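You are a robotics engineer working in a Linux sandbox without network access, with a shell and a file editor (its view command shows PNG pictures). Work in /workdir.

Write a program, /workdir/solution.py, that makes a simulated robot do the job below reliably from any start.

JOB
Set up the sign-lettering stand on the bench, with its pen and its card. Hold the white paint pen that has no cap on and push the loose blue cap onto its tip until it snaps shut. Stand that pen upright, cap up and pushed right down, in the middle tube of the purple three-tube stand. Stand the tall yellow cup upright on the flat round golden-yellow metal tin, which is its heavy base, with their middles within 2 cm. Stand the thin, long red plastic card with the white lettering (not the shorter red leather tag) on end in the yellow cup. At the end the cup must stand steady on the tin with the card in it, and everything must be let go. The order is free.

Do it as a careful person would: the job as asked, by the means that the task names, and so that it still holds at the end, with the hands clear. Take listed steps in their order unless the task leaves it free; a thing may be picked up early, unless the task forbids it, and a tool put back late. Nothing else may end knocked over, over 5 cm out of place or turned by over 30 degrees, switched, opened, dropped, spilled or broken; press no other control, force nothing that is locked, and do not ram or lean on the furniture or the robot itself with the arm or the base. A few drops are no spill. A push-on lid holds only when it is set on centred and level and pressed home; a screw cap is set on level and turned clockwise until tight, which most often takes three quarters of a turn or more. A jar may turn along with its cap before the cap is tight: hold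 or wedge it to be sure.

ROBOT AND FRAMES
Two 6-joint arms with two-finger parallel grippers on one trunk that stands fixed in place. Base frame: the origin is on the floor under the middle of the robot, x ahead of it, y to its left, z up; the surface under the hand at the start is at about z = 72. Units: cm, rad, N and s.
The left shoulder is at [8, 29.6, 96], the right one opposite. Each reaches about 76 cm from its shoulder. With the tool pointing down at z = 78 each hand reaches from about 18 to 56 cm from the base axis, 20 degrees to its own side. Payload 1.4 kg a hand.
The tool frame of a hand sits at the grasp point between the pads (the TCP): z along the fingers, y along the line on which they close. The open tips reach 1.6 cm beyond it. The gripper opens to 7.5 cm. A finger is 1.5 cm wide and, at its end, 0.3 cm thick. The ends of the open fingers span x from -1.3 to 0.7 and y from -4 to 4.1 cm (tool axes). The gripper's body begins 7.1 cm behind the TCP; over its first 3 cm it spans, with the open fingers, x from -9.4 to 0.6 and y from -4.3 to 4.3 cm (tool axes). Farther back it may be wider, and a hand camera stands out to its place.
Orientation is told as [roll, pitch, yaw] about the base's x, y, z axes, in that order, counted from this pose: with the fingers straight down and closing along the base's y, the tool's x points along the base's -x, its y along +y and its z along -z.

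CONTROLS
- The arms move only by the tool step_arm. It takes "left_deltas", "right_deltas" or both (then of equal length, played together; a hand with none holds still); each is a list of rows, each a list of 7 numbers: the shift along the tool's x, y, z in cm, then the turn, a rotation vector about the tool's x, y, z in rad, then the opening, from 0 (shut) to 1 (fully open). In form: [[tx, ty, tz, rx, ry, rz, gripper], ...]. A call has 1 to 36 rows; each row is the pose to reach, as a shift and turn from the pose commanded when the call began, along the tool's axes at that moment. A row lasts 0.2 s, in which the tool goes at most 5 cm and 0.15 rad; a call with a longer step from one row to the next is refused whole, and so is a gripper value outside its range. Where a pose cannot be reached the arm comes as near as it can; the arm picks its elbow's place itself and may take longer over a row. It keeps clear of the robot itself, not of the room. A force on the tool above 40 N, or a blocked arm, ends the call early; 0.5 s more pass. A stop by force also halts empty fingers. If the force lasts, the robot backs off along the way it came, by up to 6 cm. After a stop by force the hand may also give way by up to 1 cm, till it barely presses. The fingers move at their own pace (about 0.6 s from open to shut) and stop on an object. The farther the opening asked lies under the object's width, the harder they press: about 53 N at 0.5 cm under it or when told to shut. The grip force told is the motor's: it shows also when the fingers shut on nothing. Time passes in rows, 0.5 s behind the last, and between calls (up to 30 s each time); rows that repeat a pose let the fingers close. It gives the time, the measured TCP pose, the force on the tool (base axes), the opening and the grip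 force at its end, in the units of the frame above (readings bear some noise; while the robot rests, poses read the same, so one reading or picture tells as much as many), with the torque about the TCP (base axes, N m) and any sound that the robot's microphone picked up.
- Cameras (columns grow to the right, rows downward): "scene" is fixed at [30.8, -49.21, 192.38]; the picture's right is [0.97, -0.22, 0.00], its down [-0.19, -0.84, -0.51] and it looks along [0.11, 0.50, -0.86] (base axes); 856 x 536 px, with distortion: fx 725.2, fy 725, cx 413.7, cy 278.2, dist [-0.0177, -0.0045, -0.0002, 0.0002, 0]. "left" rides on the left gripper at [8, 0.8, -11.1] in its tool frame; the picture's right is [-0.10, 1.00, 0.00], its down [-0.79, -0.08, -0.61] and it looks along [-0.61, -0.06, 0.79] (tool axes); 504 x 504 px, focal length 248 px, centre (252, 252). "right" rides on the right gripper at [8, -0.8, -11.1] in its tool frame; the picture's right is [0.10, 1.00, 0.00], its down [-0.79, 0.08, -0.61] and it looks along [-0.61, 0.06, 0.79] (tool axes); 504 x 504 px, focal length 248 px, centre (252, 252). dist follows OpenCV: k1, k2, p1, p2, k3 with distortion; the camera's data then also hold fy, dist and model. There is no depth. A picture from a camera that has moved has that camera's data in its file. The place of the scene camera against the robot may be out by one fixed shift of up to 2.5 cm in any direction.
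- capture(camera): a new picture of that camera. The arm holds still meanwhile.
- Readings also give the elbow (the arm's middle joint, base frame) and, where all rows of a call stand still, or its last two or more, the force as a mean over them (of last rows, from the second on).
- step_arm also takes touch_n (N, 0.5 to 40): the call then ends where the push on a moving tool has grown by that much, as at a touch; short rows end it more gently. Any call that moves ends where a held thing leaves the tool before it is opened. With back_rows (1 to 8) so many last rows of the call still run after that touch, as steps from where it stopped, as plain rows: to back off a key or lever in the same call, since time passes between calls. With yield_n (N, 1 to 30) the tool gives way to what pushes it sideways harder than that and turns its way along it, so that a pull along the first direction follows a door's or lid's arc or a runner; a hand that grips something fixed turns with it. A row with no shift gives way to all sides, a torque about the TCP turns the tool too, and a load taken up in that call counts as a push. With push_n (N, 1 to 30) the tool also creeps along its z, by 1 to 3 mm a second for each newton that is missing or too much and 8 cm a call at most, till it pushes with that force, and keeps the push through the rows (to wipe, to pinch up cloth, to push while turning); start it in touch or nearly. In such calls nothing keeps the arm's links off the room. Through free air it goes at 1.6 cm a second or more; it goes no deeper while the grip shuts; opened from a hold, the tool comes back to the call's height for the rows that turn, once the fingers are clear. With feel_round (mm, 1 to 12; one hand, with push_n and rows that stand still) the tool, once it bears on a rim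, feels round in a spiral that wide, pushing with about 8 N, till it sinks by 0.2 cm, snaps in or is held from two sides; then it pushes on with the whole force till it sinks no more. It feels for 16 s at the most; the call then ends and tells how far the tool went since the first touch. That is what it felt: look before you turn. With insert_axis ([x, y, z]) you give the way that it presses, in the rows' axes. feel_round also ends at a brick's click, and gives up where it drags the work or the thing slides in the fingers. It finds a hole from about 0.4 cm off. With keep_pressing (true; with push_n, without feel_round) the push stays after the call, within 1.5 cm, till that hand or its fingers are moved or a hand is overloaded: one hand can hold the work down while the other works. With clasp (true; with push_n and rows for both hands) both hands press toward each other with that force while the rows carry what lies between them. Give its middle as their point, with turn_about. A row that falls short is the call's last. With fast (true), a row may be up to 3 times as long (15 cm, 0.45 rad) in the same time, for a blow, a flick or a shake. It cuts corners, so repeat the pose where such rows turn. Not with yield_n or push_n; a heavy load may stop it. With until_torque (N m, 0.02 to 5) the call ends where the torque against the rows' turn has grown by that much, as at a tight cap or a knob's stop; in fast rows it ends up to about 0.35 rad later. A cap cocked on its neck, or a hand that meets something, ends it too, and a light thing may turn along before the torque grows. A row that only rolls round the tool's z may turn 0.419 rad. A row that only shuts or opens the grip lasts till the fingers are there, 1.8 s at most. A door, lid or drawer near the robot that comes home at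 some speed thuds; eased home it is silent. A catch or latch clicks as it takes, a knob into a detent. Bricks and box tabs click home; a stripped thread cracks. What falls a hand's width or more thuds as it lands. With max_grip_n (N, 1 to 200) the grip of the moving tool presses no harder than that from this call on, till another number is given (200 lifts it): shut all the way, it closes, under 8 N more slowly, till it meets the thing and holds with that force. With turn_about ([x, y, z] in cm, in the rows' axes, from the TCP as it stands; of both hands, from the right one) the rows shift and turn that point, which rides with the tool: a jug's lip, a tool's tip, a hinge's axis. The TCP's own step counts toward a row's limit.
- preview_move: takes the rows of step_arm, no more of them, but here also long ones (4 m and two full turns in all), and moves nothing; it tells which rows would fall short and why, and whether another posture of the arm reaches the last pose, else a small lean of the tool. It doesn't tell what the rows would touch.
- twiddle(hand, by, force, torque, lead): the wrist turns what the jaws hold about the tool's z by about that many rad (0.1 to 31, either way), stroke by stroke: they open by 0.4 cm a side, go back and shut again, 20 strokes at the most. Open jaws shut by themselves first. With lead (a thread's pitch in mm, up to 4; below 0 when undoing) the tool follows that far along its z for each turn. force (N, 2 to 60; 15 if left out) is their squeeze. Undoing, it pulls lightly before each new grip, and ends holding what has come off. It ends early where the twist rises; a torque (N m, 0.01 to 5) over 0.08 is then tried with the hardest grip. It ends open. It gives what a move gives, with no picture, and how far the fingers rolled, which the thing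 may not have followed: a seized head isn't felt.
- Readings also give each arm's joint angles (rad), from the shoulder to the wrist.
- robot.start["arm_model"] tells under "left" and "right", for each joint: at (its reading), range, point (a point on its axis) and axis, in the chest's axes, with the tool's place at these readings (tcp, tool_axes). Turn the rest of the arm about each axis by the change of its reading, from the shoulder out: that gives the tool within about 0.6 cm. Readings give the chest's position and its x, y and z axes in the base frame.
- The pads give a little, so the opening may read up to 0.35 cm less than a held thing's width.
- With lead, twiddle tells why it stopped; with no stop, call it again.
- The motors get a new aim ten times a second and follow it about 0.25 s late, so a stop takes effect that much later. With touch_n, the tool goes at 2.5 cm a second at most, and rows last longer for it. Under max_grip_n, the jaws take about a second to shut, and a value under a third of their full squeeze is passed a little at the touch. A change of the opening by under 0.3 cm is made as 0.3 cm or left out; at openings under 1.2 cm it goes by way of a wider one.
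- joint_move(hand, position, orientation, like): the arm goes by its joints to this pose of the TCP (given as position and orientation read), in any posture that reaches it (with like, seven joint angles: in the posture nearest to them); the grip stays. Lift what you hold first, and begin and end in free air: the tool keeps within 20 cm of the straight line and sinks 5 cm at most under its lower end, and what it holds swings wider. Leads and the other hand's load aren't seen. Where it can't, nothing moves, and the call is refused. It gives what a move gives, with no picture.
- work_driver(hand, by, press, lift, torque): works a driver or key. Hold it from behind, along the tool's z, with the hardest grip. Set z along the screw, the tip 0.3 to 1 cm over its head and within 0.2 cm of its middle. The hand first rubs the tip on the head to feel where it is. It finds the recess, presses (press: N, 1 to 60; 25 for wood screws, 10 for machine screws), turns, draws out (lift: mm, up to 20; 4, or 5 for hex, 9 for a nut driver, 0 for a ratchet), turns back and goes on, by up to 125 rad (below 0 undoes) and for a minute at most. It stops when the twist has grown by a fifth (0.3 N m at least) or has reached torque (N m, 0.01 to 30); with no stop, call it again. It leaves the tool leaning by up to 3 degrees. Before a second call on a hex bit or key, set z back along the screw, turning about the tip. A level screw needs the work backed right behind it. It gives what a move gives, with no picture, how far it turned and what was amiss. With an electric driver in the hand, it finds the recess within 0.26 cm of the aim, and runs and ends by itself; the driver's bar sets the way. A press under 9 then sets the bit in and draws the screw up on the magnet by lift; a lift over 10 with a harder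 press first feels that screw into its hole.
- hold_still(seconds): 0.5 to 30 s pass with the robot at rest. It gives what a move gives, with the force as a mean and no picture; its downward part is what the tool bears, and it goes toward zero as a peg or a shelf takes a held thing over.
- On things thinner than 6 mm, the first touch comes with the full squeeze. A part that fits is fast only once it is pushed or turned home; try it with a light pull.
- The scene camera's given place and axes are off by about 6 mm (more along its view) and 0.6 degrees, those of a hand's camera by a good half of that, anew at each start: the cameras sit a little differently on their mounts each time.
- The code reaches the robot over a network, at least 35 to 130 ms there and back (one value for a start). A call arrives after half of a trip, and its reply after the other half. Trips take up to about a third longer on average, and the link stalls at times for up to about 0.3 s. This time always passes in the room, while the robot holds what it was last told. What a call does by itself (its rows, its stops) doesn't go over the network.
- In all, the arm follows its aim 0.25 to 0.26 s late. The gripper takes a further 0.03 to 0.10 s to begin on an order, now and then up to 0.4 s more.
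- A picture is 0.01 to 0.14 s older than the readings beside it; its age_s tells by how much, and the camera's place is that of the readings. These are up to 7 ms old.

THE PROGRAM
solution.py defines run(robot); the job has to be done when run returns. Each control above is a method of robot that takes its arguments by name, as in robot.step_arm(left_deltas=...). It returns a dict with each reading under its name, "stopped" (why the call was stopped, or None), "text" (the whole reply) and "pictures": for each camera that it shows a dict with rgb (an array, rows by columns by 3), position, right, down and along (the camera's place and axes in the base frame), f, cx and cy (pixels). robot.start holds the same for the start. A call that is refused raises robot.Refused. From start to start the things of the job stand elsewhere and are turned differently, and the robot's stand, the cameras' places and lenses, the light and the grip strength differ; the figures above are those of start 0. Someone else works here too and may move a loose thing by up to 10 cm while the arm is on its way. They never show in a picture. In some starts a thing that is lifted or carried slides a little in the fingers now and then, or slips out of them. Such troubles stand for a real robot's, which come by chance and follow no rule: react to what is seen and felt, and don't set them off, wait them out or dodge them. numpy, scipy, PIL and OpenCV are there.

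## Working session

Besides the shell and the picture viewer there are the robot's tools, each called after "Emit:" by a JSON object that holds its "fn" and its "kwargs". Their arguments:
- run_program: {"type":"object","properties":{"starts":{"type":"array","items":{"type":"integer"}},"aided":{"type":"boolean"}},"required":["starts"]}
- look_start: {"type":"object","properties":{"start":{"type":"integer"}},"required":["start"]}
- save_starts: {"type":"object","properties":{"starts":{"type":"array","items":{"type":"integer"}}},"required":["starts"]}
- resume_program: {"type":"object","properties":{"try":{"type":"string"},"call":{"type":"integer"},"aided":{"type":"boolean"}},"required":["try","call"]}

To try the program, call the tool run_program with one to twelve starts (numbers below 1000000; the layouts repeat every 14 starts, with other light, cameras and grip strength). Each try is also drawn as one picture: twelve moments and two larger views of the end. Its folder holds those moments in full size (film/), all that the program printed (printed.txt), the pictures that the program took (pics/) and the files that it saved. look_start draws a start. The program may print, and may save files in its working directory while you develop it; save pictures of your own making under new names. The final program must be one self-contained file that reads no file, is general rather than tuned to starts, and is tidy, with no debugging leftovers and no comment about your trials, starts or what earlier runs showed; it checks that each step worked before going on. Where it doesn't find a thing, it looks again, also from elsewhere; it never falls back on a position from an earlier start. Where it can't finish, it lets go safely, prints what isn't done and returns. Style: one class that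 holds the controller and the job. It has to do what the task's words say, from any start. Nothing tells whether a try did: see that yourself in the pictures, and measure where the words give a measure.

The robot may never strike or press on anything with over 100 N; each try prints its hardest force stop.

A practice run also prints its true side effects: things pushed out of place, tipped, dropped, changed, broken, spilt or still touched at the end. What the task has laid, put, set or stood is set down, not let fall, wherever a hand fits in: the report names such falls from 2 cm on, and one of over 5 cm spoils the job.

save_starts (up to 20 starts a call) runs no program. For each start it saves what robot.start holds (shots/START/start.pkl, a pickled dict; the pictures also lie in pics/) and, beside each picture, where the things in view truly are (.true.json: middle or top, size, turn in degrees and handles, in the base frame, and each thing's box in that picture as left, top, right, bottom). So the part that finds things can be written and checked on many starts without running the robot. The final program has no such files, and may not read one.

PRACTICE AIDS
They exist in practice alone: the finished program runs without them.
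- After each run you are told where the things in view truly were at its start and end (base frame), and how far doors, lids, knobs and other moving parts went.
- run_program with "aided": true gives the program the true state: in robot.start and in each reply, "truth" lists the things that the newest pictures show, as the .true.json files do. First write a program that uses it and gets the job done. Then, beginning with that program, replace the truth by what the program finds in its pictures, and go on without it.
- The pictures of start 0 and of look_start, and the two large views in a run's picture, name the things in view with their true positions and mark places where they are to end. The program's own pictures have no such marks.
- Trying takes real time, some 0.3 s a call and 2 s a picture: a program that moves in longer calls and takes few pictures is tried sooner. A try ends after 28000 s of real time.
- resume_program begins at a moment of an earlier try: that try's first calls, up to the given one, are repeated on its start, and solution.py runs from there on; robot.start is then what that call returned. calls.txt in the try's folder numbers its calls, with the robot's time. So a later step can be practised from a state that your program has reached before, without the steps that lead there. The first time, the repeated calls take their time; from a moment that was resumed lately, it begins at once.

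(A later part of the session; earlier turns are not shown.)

View /workdir/view/a.png

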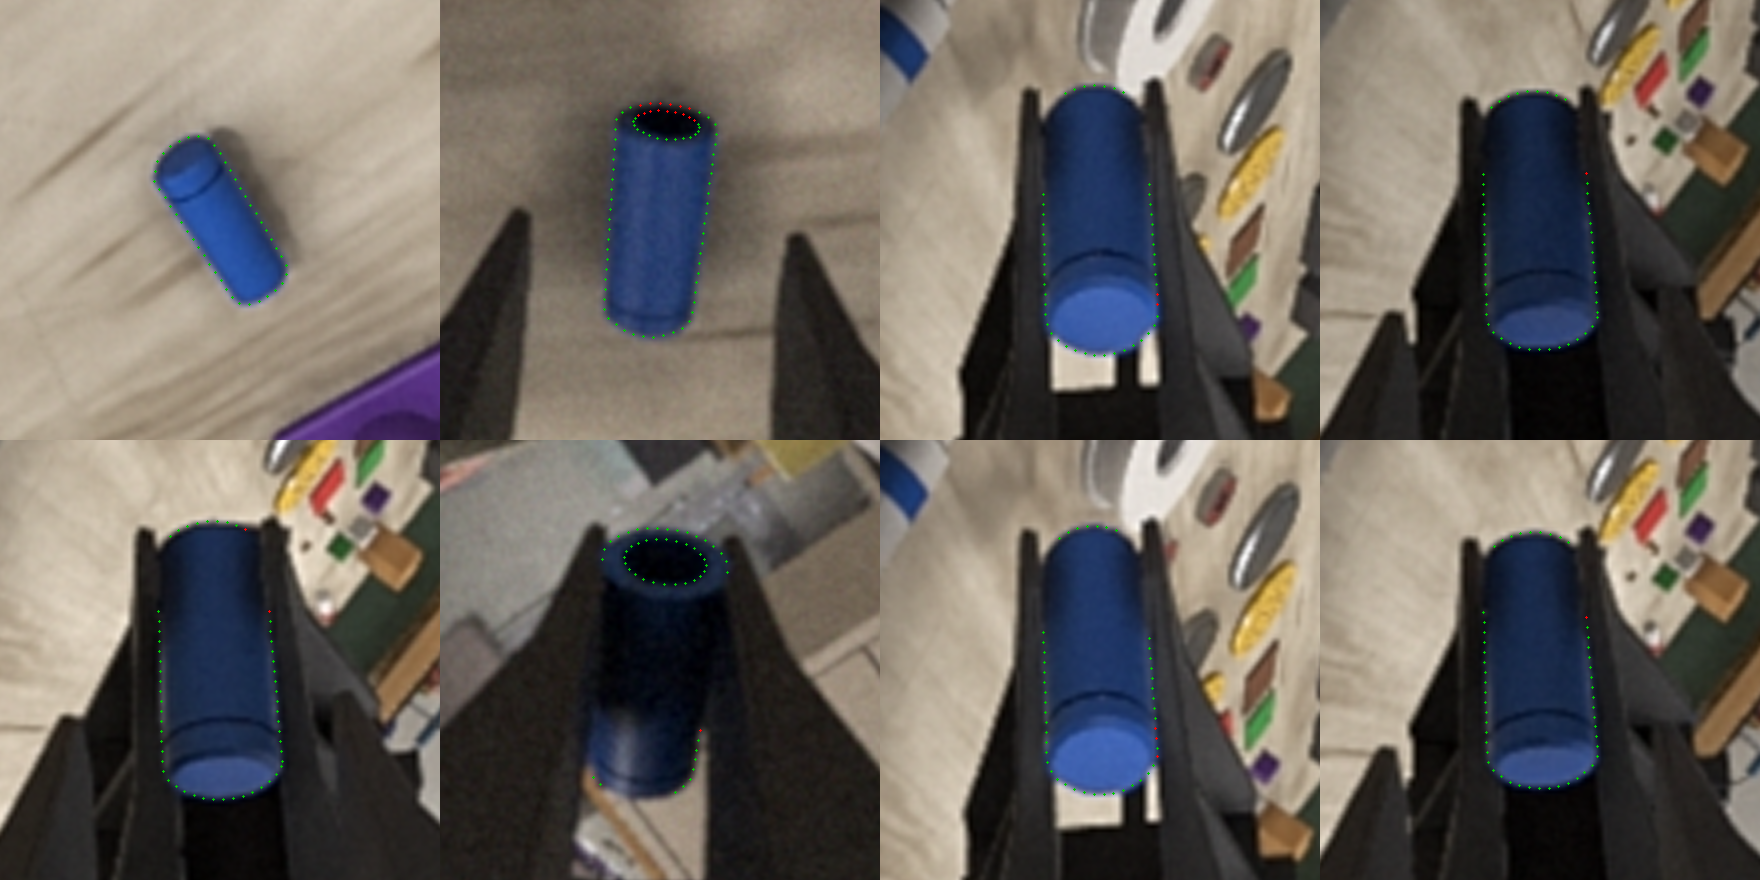

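```bash
cd /workdir; ls; ls dev; wc -l dev/p*.py; cat dev/p1.py
```

```text
bak
dev
pics
runs
shots
solution.py
start0
view
D.pkl
S.pkl
__pycache__
base.py
clutter.pkl
cmp.py
crop.py
dry.py
e1.py
exp1.py
fing.py
hook.py
kin.py
l2.sh
lg.sh
mont.py
p1.py
p2.py
p3.py
pc.py
plans.txt
reg.py
rp.py
shape.py
shape2.py
sl.py
stub.py
stub_drop.py
t1.py
t10.py
t2.py
t3.py
t4.py
t5.py
t6.py
t7.py
t8.py
t9.py
tab.py
tr.py
vis.py
  348 dev/p1.py
  472 dev/p2.py
  497 dev/p3.py
    7 dev/pc.py
 1324 total
"""Sets up the sign-lettering stand.

The left hand holds the cap and the right hand the pen while the two are pushed together. The left hand then
stands the pen in the middle tube and the cup on the tin, and hands the card over to be lowered into the cup.
Things are found by fitting their outlines in the hand cameras' pictures. One Kalman filter keeps the poses
of the things together with the errors of the arms' readings. Poses are 4 x 4 matrices, lengths are in cm.
"""

from itertools import product
from types import SimpleNamespace as Record

import cv2
import numpy as np
from numpy.linalg import inv, norm
from scipy.spatial import ConvexHull
from scipy.spatial.transform import Rotation

X, Y, Z = np.eye(3)
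BENCH = 72.0
TRUNK_FRONT = 17.5  # how near a hand may come to the plate that bears the shoulders
FULL_OPENING = 7.5
JOINTS = [0, 1, 3, 4, 5, 6]
STIFFNESS = 100 * np.array([80, 80, 80, 10, 10, 10])  # N cm per rad
FRICTION_LAG = np.radians([0.2, 0.5, 0.3, 0.22, 0.25, 0.25])
JOINT_OFFSET = np.radians([1.0, 1.2, 1.5, 4.0, 2.5, 3.0])
JOINT_PLAY = np.radians([0.15, 0.2, 0.25, 0.4, 0.35, 0.4])
ON_BENCH = (5, 5, 0.04, 0.003, 0.003, 0.6)  # how far a thing may stray: shifts in cm, turns in rad
IN_HAND = (0.4, 0.08, 0.4, 0.03, 0.12, 0.03)
HOVER = 3.5  # a load is carried this high over what it passes, in case it sinks in the fingers
RETREAT = 7.0  # the fingers come from so far back, and go back as far
PADS = np.array([-0.2, 0, 1.1])  # where the fingers bear on a thing, in tool axes

# A finger's outline in tool axes; y counts outward from its inner face.
FINGER = np.array([[0.66, 2.2, -4.5], [0.66, 1.14, -2], [0.66, 0.74, -1], [0.66, 0.28, 1.63], [0.66, 0, 1.63],
                   [-0.43, 0, 1.63], [-1.87, 0, 0], [-2.71, 0, -1.5], [-5.58, 0, -4]])
LAST_ROW = 322  # the gripper's body fills the picture below this row
# Each colour's hue and its span, its least saturation, and how much of that it loses in the shade.
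HUES = {"blue": (220, 16, 0.45, 0.8), "red": (0, 14, 0.5, 0), "purple": (268, 18, 0.35, 0), "yellow": (48, 12, 0.25, 0)}
NO_MATCH = Record(quality=0, share=0)
OPPONENT = np.array([[0.4, 0.4, 0.4], [1.4, -1.4, 0], [0.8, 0.8, -1.6]], np.float32)

# Measures along each thing's own z, from its middle.
PEN_TAIL, PEN_BAND, PEN_SHOULDER, PEN_NECK, PEN_TIP = -6.12, (1.44, 2.28), 3.26, 5.06, 6.17
PEN_RADIUS, CAP_RADIUS, CAP_BORE, CAP_END = 0.79, 0.86, 0.56, 2.0
CAP_SEAT = PEN_SHOULDER + CAP_END
CARD_THICKNESS = 0.3


def rot(vector):
    vector = np.array(vector, float)
    return Rotation.from_rotvec(vector.reshape(-1, 3)).as_matrix().reshape(vector.shape + (3,))


def pose(place=(0, 0, 0), axes=np.eye(3)):
    place = np.asarray(place, float)
    result = np.zeros(np.broadcast_shapes(place.shape[:-1], axes.shape[:-2]) + (4, 4))
    result[..., :3, :3], result[..., :3, 3], result[..., 3, 3] = axes, place, 1
    return result


def turn(axis, degrees):
    return pose(axes=rot(np.multiply.outer(np.radians(degrees), axis)))


def hand_pose(place, yaw, tilt):
    """Fingers down, then tilted away from the camera's side, then turned about the vertical."""
    return pose(place) @ turn(Z, yaw) @ turn(Y, 180 - np.asarray(tilt))


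def apply(frame, points):
    return points @ frame[:3, :3].T + frame[:3, 3]


def twist(start, end):
    """The shift and the rotation vector that lead from one pose to another."""
    return np.r_[end[:3, 3] - start[:3, 3], Rotation.from_matrix(end[:3, :3] @ start[:3, :3].T).as_rotvec()]


def nudge(frame, step):
    return pose(frame[:3, 3] + step[:3], rot(step[3:]) @ frame[:3, :3])


def swing(start, end):
    """The smallest rotation vector that turns one direction into another."""
    axis = np.cross(start, end)
    return axis / (norm(axis) + 1e-12) * np.arctan2(norm(axis), start @ end)


def heading(vector):
    return np.degrees(np.arctan2(vector[1], vector[0]))


def grid(*values):
    return np.array(list(product(*values)), float).T


def ramp(value, zero, one):
    return np.clip((value - zero) / (one - zero), 0, 1)


def solid(corners, colour=None):
    """A convex body: its corners, its bounding planes and a sparse cover of its edges with points."""
    hull = ConvexHull(corners)
    ends = corners[np.vstack([hull.simplices[:, pair] for pair in ([0, 1], [1, 2], [0, 2])])]
    cover = np.vstack([ends[:, 0] * share + ends[:, 1] * (1 - share) for share in np.linspace(0, 1, 9)])
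    cover = cover[np.unique(np.floor(cover / 1.3), axis=0, return_index=True)[1]]
    return Record(corners=corners, colour=colour, planes=np.unique(hull.equations.round(4), axis=0),
                  cover=np.vstack([cover, corners[:: 1 + len(corners) // 24]]))


def lathe(profile, colour=None, x=0.0):
    angle = np.arange(36) * np.pi / 18
    return solid(np.vstack([np.c_[x + r * np.cos(angle), r * np.sin(angle), np.full(36, z)] for r, z in profile]), colour)


def block(xs, ys, zs, colour=None):
    return solid(grid(xs, ys, zs).T, colour)


def cap_body(z):
    return lathe([(CAP_RADIUS, z - CAP_END), (CAP_RADIUS, z + CAP_END - 0.18), (0.68, z + CAP_END)], "blue")


def catalogue():
    """The things of the job. A rest is a way to lie on the bench, the usual one first. Mark and patch are the middle of the thing's
    colour and the range of its area as seen, in square cm. A thing is held at its handle and stood with its foot
    on its support's seat; it has to pass the support's rim within the tolerance."""
    upright, lying = lambda height: pose(height * Z), lambda height: pose(height * Z) @ turn(Y, 90)
    barrel = lathe([(PEN_RADIUS, PEN_TAIL), (PEN_RADIUS, PEN_SHOULDER - 0.13), (0.65, PEN_SHOULDER)], "white")
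    neck = lathe([(0.52, PEN_SHOULDER), (0.52, PEN_NECK - 0.12), (0.4, PEN_NECK)], "white")
    nib = lathe([(0.21, PEN_NECK), (0.08, PEN_TIP)], "blue")
    tubes = [lathe([(1.53, -2.2), (1.53, 2.35)], "purple", x) for x in (-5, 0, 5)]
    plate = block((-7.4, 7.4), (-3.42, 3.42), (-2.4, -1.8), "purple")
    tin = lathe([(4.16, -1), (4.16, 0.57), (3.73, 1)], "yellow")
    cup = lathe([(3.2, -4.5), (3.2, 4.5)], "yellow")
    card = block((-0.15, 0.15), (-1.47, 1.47), (-3.73, 3.73), "red")
    plain = dict(mark=np.zeros(3), round=True, support=None, pose=None, holder=None, freedom=np.zeros((6, 6)), doubt=0)
    things = {name: Record(**{**plain, "name": name, **traits}) for name, traits in {
        "stand": dict(parts=[plate] + tubes, colour="purple", rests=[upright(2.4)], patch=(25, 200), mark=-Z, round=False,
                      rim=2.35, seat=-1.6, tolerance=0.15),
        "tin": dict(parts=[tin], colour="yellow", rests=[upright(1)], patch=(15, 180), rim=1, seat=1, tolerance=0.4),
        "cup": dict(parts=[cup], colour="yellow", rests=[upright(4.5), lying(3.2)], patch=(15, 180),
                    width=6.4, handle=1.6, foot=-4.5, rim=4.5, seat=-4.1, tolerance=0.4),
        "card": dict(parts=[card], colour="red", rests=[lying(0.16), lying(1.47) @ turn(Z, 90)], patch=(3, 32), round=False,
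                     width=2.95, handle=2.8, foot=-3.73),
        "pen": dict(parts=[barrel, neck, nib], colour="blue", rests=[lying(0.8)], patch=(0.35, 2.6), mark=1.86 * Z,
                    width=2 * PEN_RADIUS, handle=CAP_SEAT + 1.3, foot=PEN_TAIL),
        "cap": dict(parts=[cap_body(0)], colour="blue", rests=[upright(CAP_END), lying(0.87)], patch=(1.5, 12),
                    width=2 * CAP_RADIUS, handle=1.3),
    }.items()}
    for name, support in (("pen", "stand"), ("cup", "tin"), ("card", "cup")):
        things[name].support = things[support]
    return things


def gripper_parts():
    """The two convex pieces of a finger on the +y side, and the fixed parts of a hand."""
    def piece(sections):
        return solid(np.array([[x, y, z] for z, back, thick in sections for x in (0.66, back) for y in (0, thick)]))

    finger = [piece([(1.63, -0.43, 0.28), (0, -1.87, 0.56), (-1.5, -2.71, 0.9)]),
              piece([(-1.5, -2.71, 0.9), (-4.5, -6.2, 2.2), (-6.8, -9.2, 2.4)])]
    fixed = [block((-9.4, 0.7), (-4.8, 4.8), (-11, -6.8)), lathe([(3.6, -26), (3.6, -11)], x=-4.4),
             block((0, 9.8), (-2.6, 2.6), (-14, -9.3))]
    return finger, fixed


def project(view, points):
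    return points[:, :2] / np.maximum(points[:, 2:], 0.5) * view.focal + view.centre


def sample(image, pixels):
    pixels = pixels.astype(np.float32)
    return cv2.remap(image, pixels[..., 0], pixels[..., 1], cv2.INTER_LINEAR, borderMode=cv2.BORDER_REPLICATE)


def develop(picture, gain):
    """The picture in balanced colours, with a map for each colour that tells how much a pixel looks like it."""
    rgb = cv2.GaussianBlur(picture["rgb"].astype(np.float32) * gain, (0, 0), 0.7)
    hue, saturation, value = cv2.split(cv2.cvtColor(cv2.GaussianBlur(rgb, (0, 0), 0.7), cv2.COLOR_RGB2HSV))
    like = {name: ramp(np.abs((hue - middle + 180) % 360 - 180), span + 4, span - 4) * ramp(value, 20, 35)
            * ramp(saturation * (1 + fading * ramp(value, 90, 60)), least - 0.08, least + 0.08)
            for name, (middle, span, least, fading) in HUES.items()}
    like["dark"] = ramp(value, 105, 75) * ramp(saturation, 0.4, 0.25)
    like["bore"] = like["blue"]
    like["white"] = ramp(saturation, 0.35, 0.25) * ramp(value, 45, 65)
    return Record(opponent=rgb @ OPPONENT.T, like=like, focal=picture["f"], centre=np.array([picture["cx"], picture["cy"]]),
                  warmth=cv2.GaussianBlur(rgb[..., 0] - rgb[..., 2], (0, 0), 1.0) / (value + 5), blobs={})


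def blobs(view, colour):
    """The middles and areas of the patches of one colour."""
    if colour not in view.blobs:
        mask = (view.like[colour][:LAST_ROW] > 0.5).astype(np.uint8)
        _, _, stats, middles = cv2.connectedComponentsWithStats(mask)
        view.blobs[colour] = [(middle, area) for middle, area in zip(middles[1:], stats[1:, 4]) if area >= 10]
    return view.blobs[colour]


def outline(view, thing, frame):
    """Points on the outline of a thing at this pose in the camera's axes, with their outward normals in the
    picture and the colour that lies inside of them."""
    shapes = []
    for part in thing.parts:
        corners = apply(frame, part.corners)
        corners = corners[cv2.convexHull(project(view, corners).astype(np.float32), returnPoints=False)[:, 0]]
        pixels = project(view, corners)
        sides = np.roll(pixels, -1, 0) - pixels
        lengths = norm(sides, axis=1) + 1e-9
        shapes.append((corners, pixels, sides[:, ::-1] * [1, -1] / lengths[:, None], lengths))
    points, normals, colours = [], [], []
    for index, (corners, _, outward, lengths) in enumerate(shapes):
        run = np.r_[0, np.cumsum(lengths)]
        marks = np.arange(min(1.2, run[-1] / 2), run[-1], max(2.5, run[-1] / 160))
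        side = np.clip(np.searchsorted(run, marks) - 1, 0, len(lengths) - 1)
        first, second, share = corners[side], np.roll(corners, -1, 0)[side], (marks - run[side]) / lengths[side]
        share = share * first[:, 2] / (share * first[:, 2] + (1 - share) * second[:, 2] + 1e-9)
        spots = first + (second - first) * share[:, None]
        free = np.ones(len(spots), bool)
        for other, (_, pixels, bounds, _) in enumerate(shapes):
            if other != index and thing.parts[other].colour == thing.parts[index].colour:
                beyond = (project(view, spots) @ bounds.T - (pixels * bounds).sum(1)).max(1)
                free &= beyond > (1.5 if other < index else -0.3)
        points.append(spots[free])
        normals.append(outward[side][free])
        colours += [thing.parts[index].colour] * free.sum()
    points, normals, colours = np.vstack(points), np.vstack(normals), np.array(colours)
    axis, angle = frame[:3, 2], np.arange(24) * np.pi / 12
    radial = np.c_[np.cos(angle), np.sin(angle)] @ frame[:3, :2].T
    rings = []
    if thing.name == "pen":
        height = (points - frame[:3, 3]) @ axis
        colours = np.where((PEN_BAND[0] < height) & (height < PEN_BAND[1]), "blue", colours)
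        rings = [(PEN_RADIUS, z, radial, way * axis, "blue") for z, way in zip(PEN_BAND, (-1, 1))]
    elif thing.name == "cap":
        rings = [(CAP_BORE, -CAP_END, -axis, -radial, "bore")]
    for radius, z, surface, outward, colour in rings:
        spots = frame[:3, 3] + radius * radial + z * axis
        facing, pixels = (surface * spots).sum(1) / norm(spots, axis=1) < -0.3, project(view, spots)
        across = (project(view, spots + 0.01 * np.cross(axis, radial)) - pixels)[:, ::-1] * [1, -1]
        across *= np.sign((across * (project(view, spots + 0.01 * outward) - pixels)).sum(1))[:, None]
        across /= norm(across, axis=1)[:, None] + 1e-12
        points, normals = np.vstack([points, spots[facing]]), np.vstack([normals, across[facing]])
        colours = np.append(colours, np.full(facing.sum(), colour))
    return points, normals, colours


def in_sight(view, points, screens):
    """Which points lie in the picture and behind none of the screens, each given by its bounding planes."""
    pixels = project(view, points)
    clear = (points[:, 2] > 3) & (pixels.min(1) > 5) & (pixels[:, 0] < 2 * view.centre[0] - 5) & (pixels[:, 1] < LAST_ROW)
    for planes in screens:
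        slope = points @ planes[:, :3].T + 1e-9
        crossing = -planes[:, 3] / slope
        enter = np.where(slope < 0, crossing, 0).max(1)
        leave = np.where(slope > 0, crossing, 1).min(1)
        clear &= np.maximum(enter, 0) >= np.minimum(leave, 0.98)
    return clear


def find_edges(view, pixels, normals, colours, reach):
    """How far along its normal the edge of its colour lies from each pixel, and how sure that is: 1 if the
    colours on its two sides are right, 0.5 for any edge close by where colour tells little, 0 for none."""
    steps = np.arange(-reach - 3, reach + 3.01, 0.5)
    lines = pixels[:, None] + normals[:, None] * steps[None, :, None]
    along = normals[:, None, ::-1] * [1, -1]
    shades = np.mean([sample(view.opponent, lines + side * along) for side in (-1, 0, 1)], 0)
    contrast = norm(shades[:, 8:-4] - shades[:, 4:-8], axis=2)
    like, white = np.zeros(lines.shape[:2], np.float32), colours == "white"
    for colour in set(colours):
        like[colours == colour] = sample(view.like[colour], lines[colours == colour])
    if white.any():
        warmth = sample(view.warmth, lines[white])
        like[white] *= ramp(warmth - min(0.05, np.percentile(warmth, 20)), 0.08, 0.04)
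    steps, count, each = steps[6:-6], len(steps) - 12, np.arange(len(pixels))
    inside, outside = (np.mean([like[:, i:i + count] for i in range(first, first + 4)], 0) for first in (0, 9))
    border = inside * (1 - np.where(white, 0.6, 1)[:, None] * outside)
    faint = (white | (colours == "bore")) & (reach <= 4)
    best = (np.sqrt(contrast) * (border + 0.5 * faint[:, None]) * np.exp(-0.5 * (steps / reach) ** 2)).argmax(1)
    for _ in range(3):
        best = np.clip(best, 1, count - 2)
        best += np.argmax([contrast[each, best + i] for i in (-1, 0, 1)], 0) - 1
    found = (best > 0) & (best < count - 1)
    best = np.clip(best, 1, count - 2)
    before, peak, after = (contrast[each, best + i] for i in (-1, 0, 1))
    offsets = steps[best] + 0.5 * np.clip(0.5 * (before - after) / (before - 2 * peak + after - 1e-6), -1, 1)
    return offsets, (found & (peak > 7)) * np.maximum(border[each, best] > 0.25, 0.5 * faint)


def edge_slopes(view, points, normals, pivot):
    """How the edges move along their normals as the points shift, and turn about the pivot."""
    shift = np.c_[normals, -(normals * points[:, :2]).sum(1) / points[:, 2]] * view.focal / points[:, 2:]
    return np.c_[shift, np.cross(points - pivot, shift)]


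def arm_model(model, chest):
    """An arm's joints at the start, with the point where its last two axes meet."""
    at, limits, point, axis = (np.array(model[key], float)[JOINTS] for key in ("at", "range", "point", "axis"))
    point, axis = point + chest, axis / norm(axis, axis=1)[:, None]
    home = pose(model["tcp"] + chest, Rotation.from_matrix(np.array(model["tool_axes"]).T).as_matrix())
    wrist = point[5] + axis[5] * ((point[4] - point[5]) @ axis[5])
    return Record(at=at, limits=limits, point=point, axis=axis, home=home, wrist=wrist)


def forward(arm, angles):
    """The tool's pose and the Jacobian at these joint angles."""
    frame, points, axes = pose(0 * angles[..., :3]), [], []
    for point, axis, turned in zip(arm.point, arm.axis, np.moveaxis(rot(arm.axis * (angles - arm.at)[..., None]), -3, 0)):
        points.append(frame[..., :3, :] @ np.r_[point, 1])
        axes.append(frame[..., :3, :3] @ axis)
        frame = frame @ pose(point - turned @ point, turned)
    frame = frame @ arm.home
    return frame, np.moveaxis(np.concatenate([np.cross(axes, frame[..., :3, 3] - np.array(points)), axes], -1), 0, -1)


def strain(arm, angles, point, force):
    """How far the joints' aims must lead the joints for the hand to press with a force at a point."""
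    frame, jacobian = forward(arm, angles)
    wrench = np.concatenate([force, np.cross(point - frame[..., :3, 3], force)], -1)
    return (wrench[..., None] * jacobian).sum(-2) / STIFFNESS


def inverse(arm, frames):
    """The joint angles for tool poses, and how far the elbow is from being stretched out (below 0: out of reach)."""
    normal = arm.axis[1]

    def in_plane(vector):
        return vector @ (Z + 1j * np.cross(normal, Z))

    moved = frames.reshape(-1, 4, 4) @ inv(arm.home)
    wrist = moved[:, :3] @ np.r_[arm.wrist, 1] - arm.point[0]
    base = np.angle(wrist @ (X + 1j * Y) / ((arm.wrist - arm.point[0]) @ (X + 1j * Y)))
    undo = rot(np.outer(-base, Z))
    wrist, axes = (undo @ wrist[..., None])[..., 0], undo @ moved[:, :3, :3]
    last = axes @ arm.axis[5]
    bend = np.arccos(np.clip(last @ normal, -1, 1)) - np.arccos(arm.axis[5] @ normal)
    pitch = np.angle(in_plane(last) / in_plane(arm.axis[5]))
    span = in_plane(wrist - arm.point[1] + arm.point[0]) - in_plane(arm.wrist - arm.point[3]) * np.exp(1j * pitch)
    upper, lower = in_plane(arm.point[2] - arm.point[1]), in_plane(arm.point[3] - arm.point[2])
    cosine = (abs(span) ** 2 - abs(upper) ** 2 - abs(lower) ** 2) / (2 * abs(upper * lower))
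    elbow = np.arccos(np.clip(cosine, -1, 1)) - np.angle(lower / upper)
    shoulder = np.angle(span / (upper + lower * np.exp(1j * elbow)))
    rest = (rot(np.outer(pitch, normal)) @ rot(np.outer(bend, arm.axis[4]))).swapaxes(1, 2) @ axes
    angles = arm.at + np.c_[base * arm.axis[0, 2], shoulder, elbow, pitch - shoulder - elbow, bend,
                            Rotation.from_matrix(rest).as_rotvec() @ arm.axis[5]]
    angles[:, [3, 5]] = (angles[:, [3, 5]] + np.pi) % (2 * np.pi) - np.pi
    return angles, 2 * (0.96 - cosine)
```

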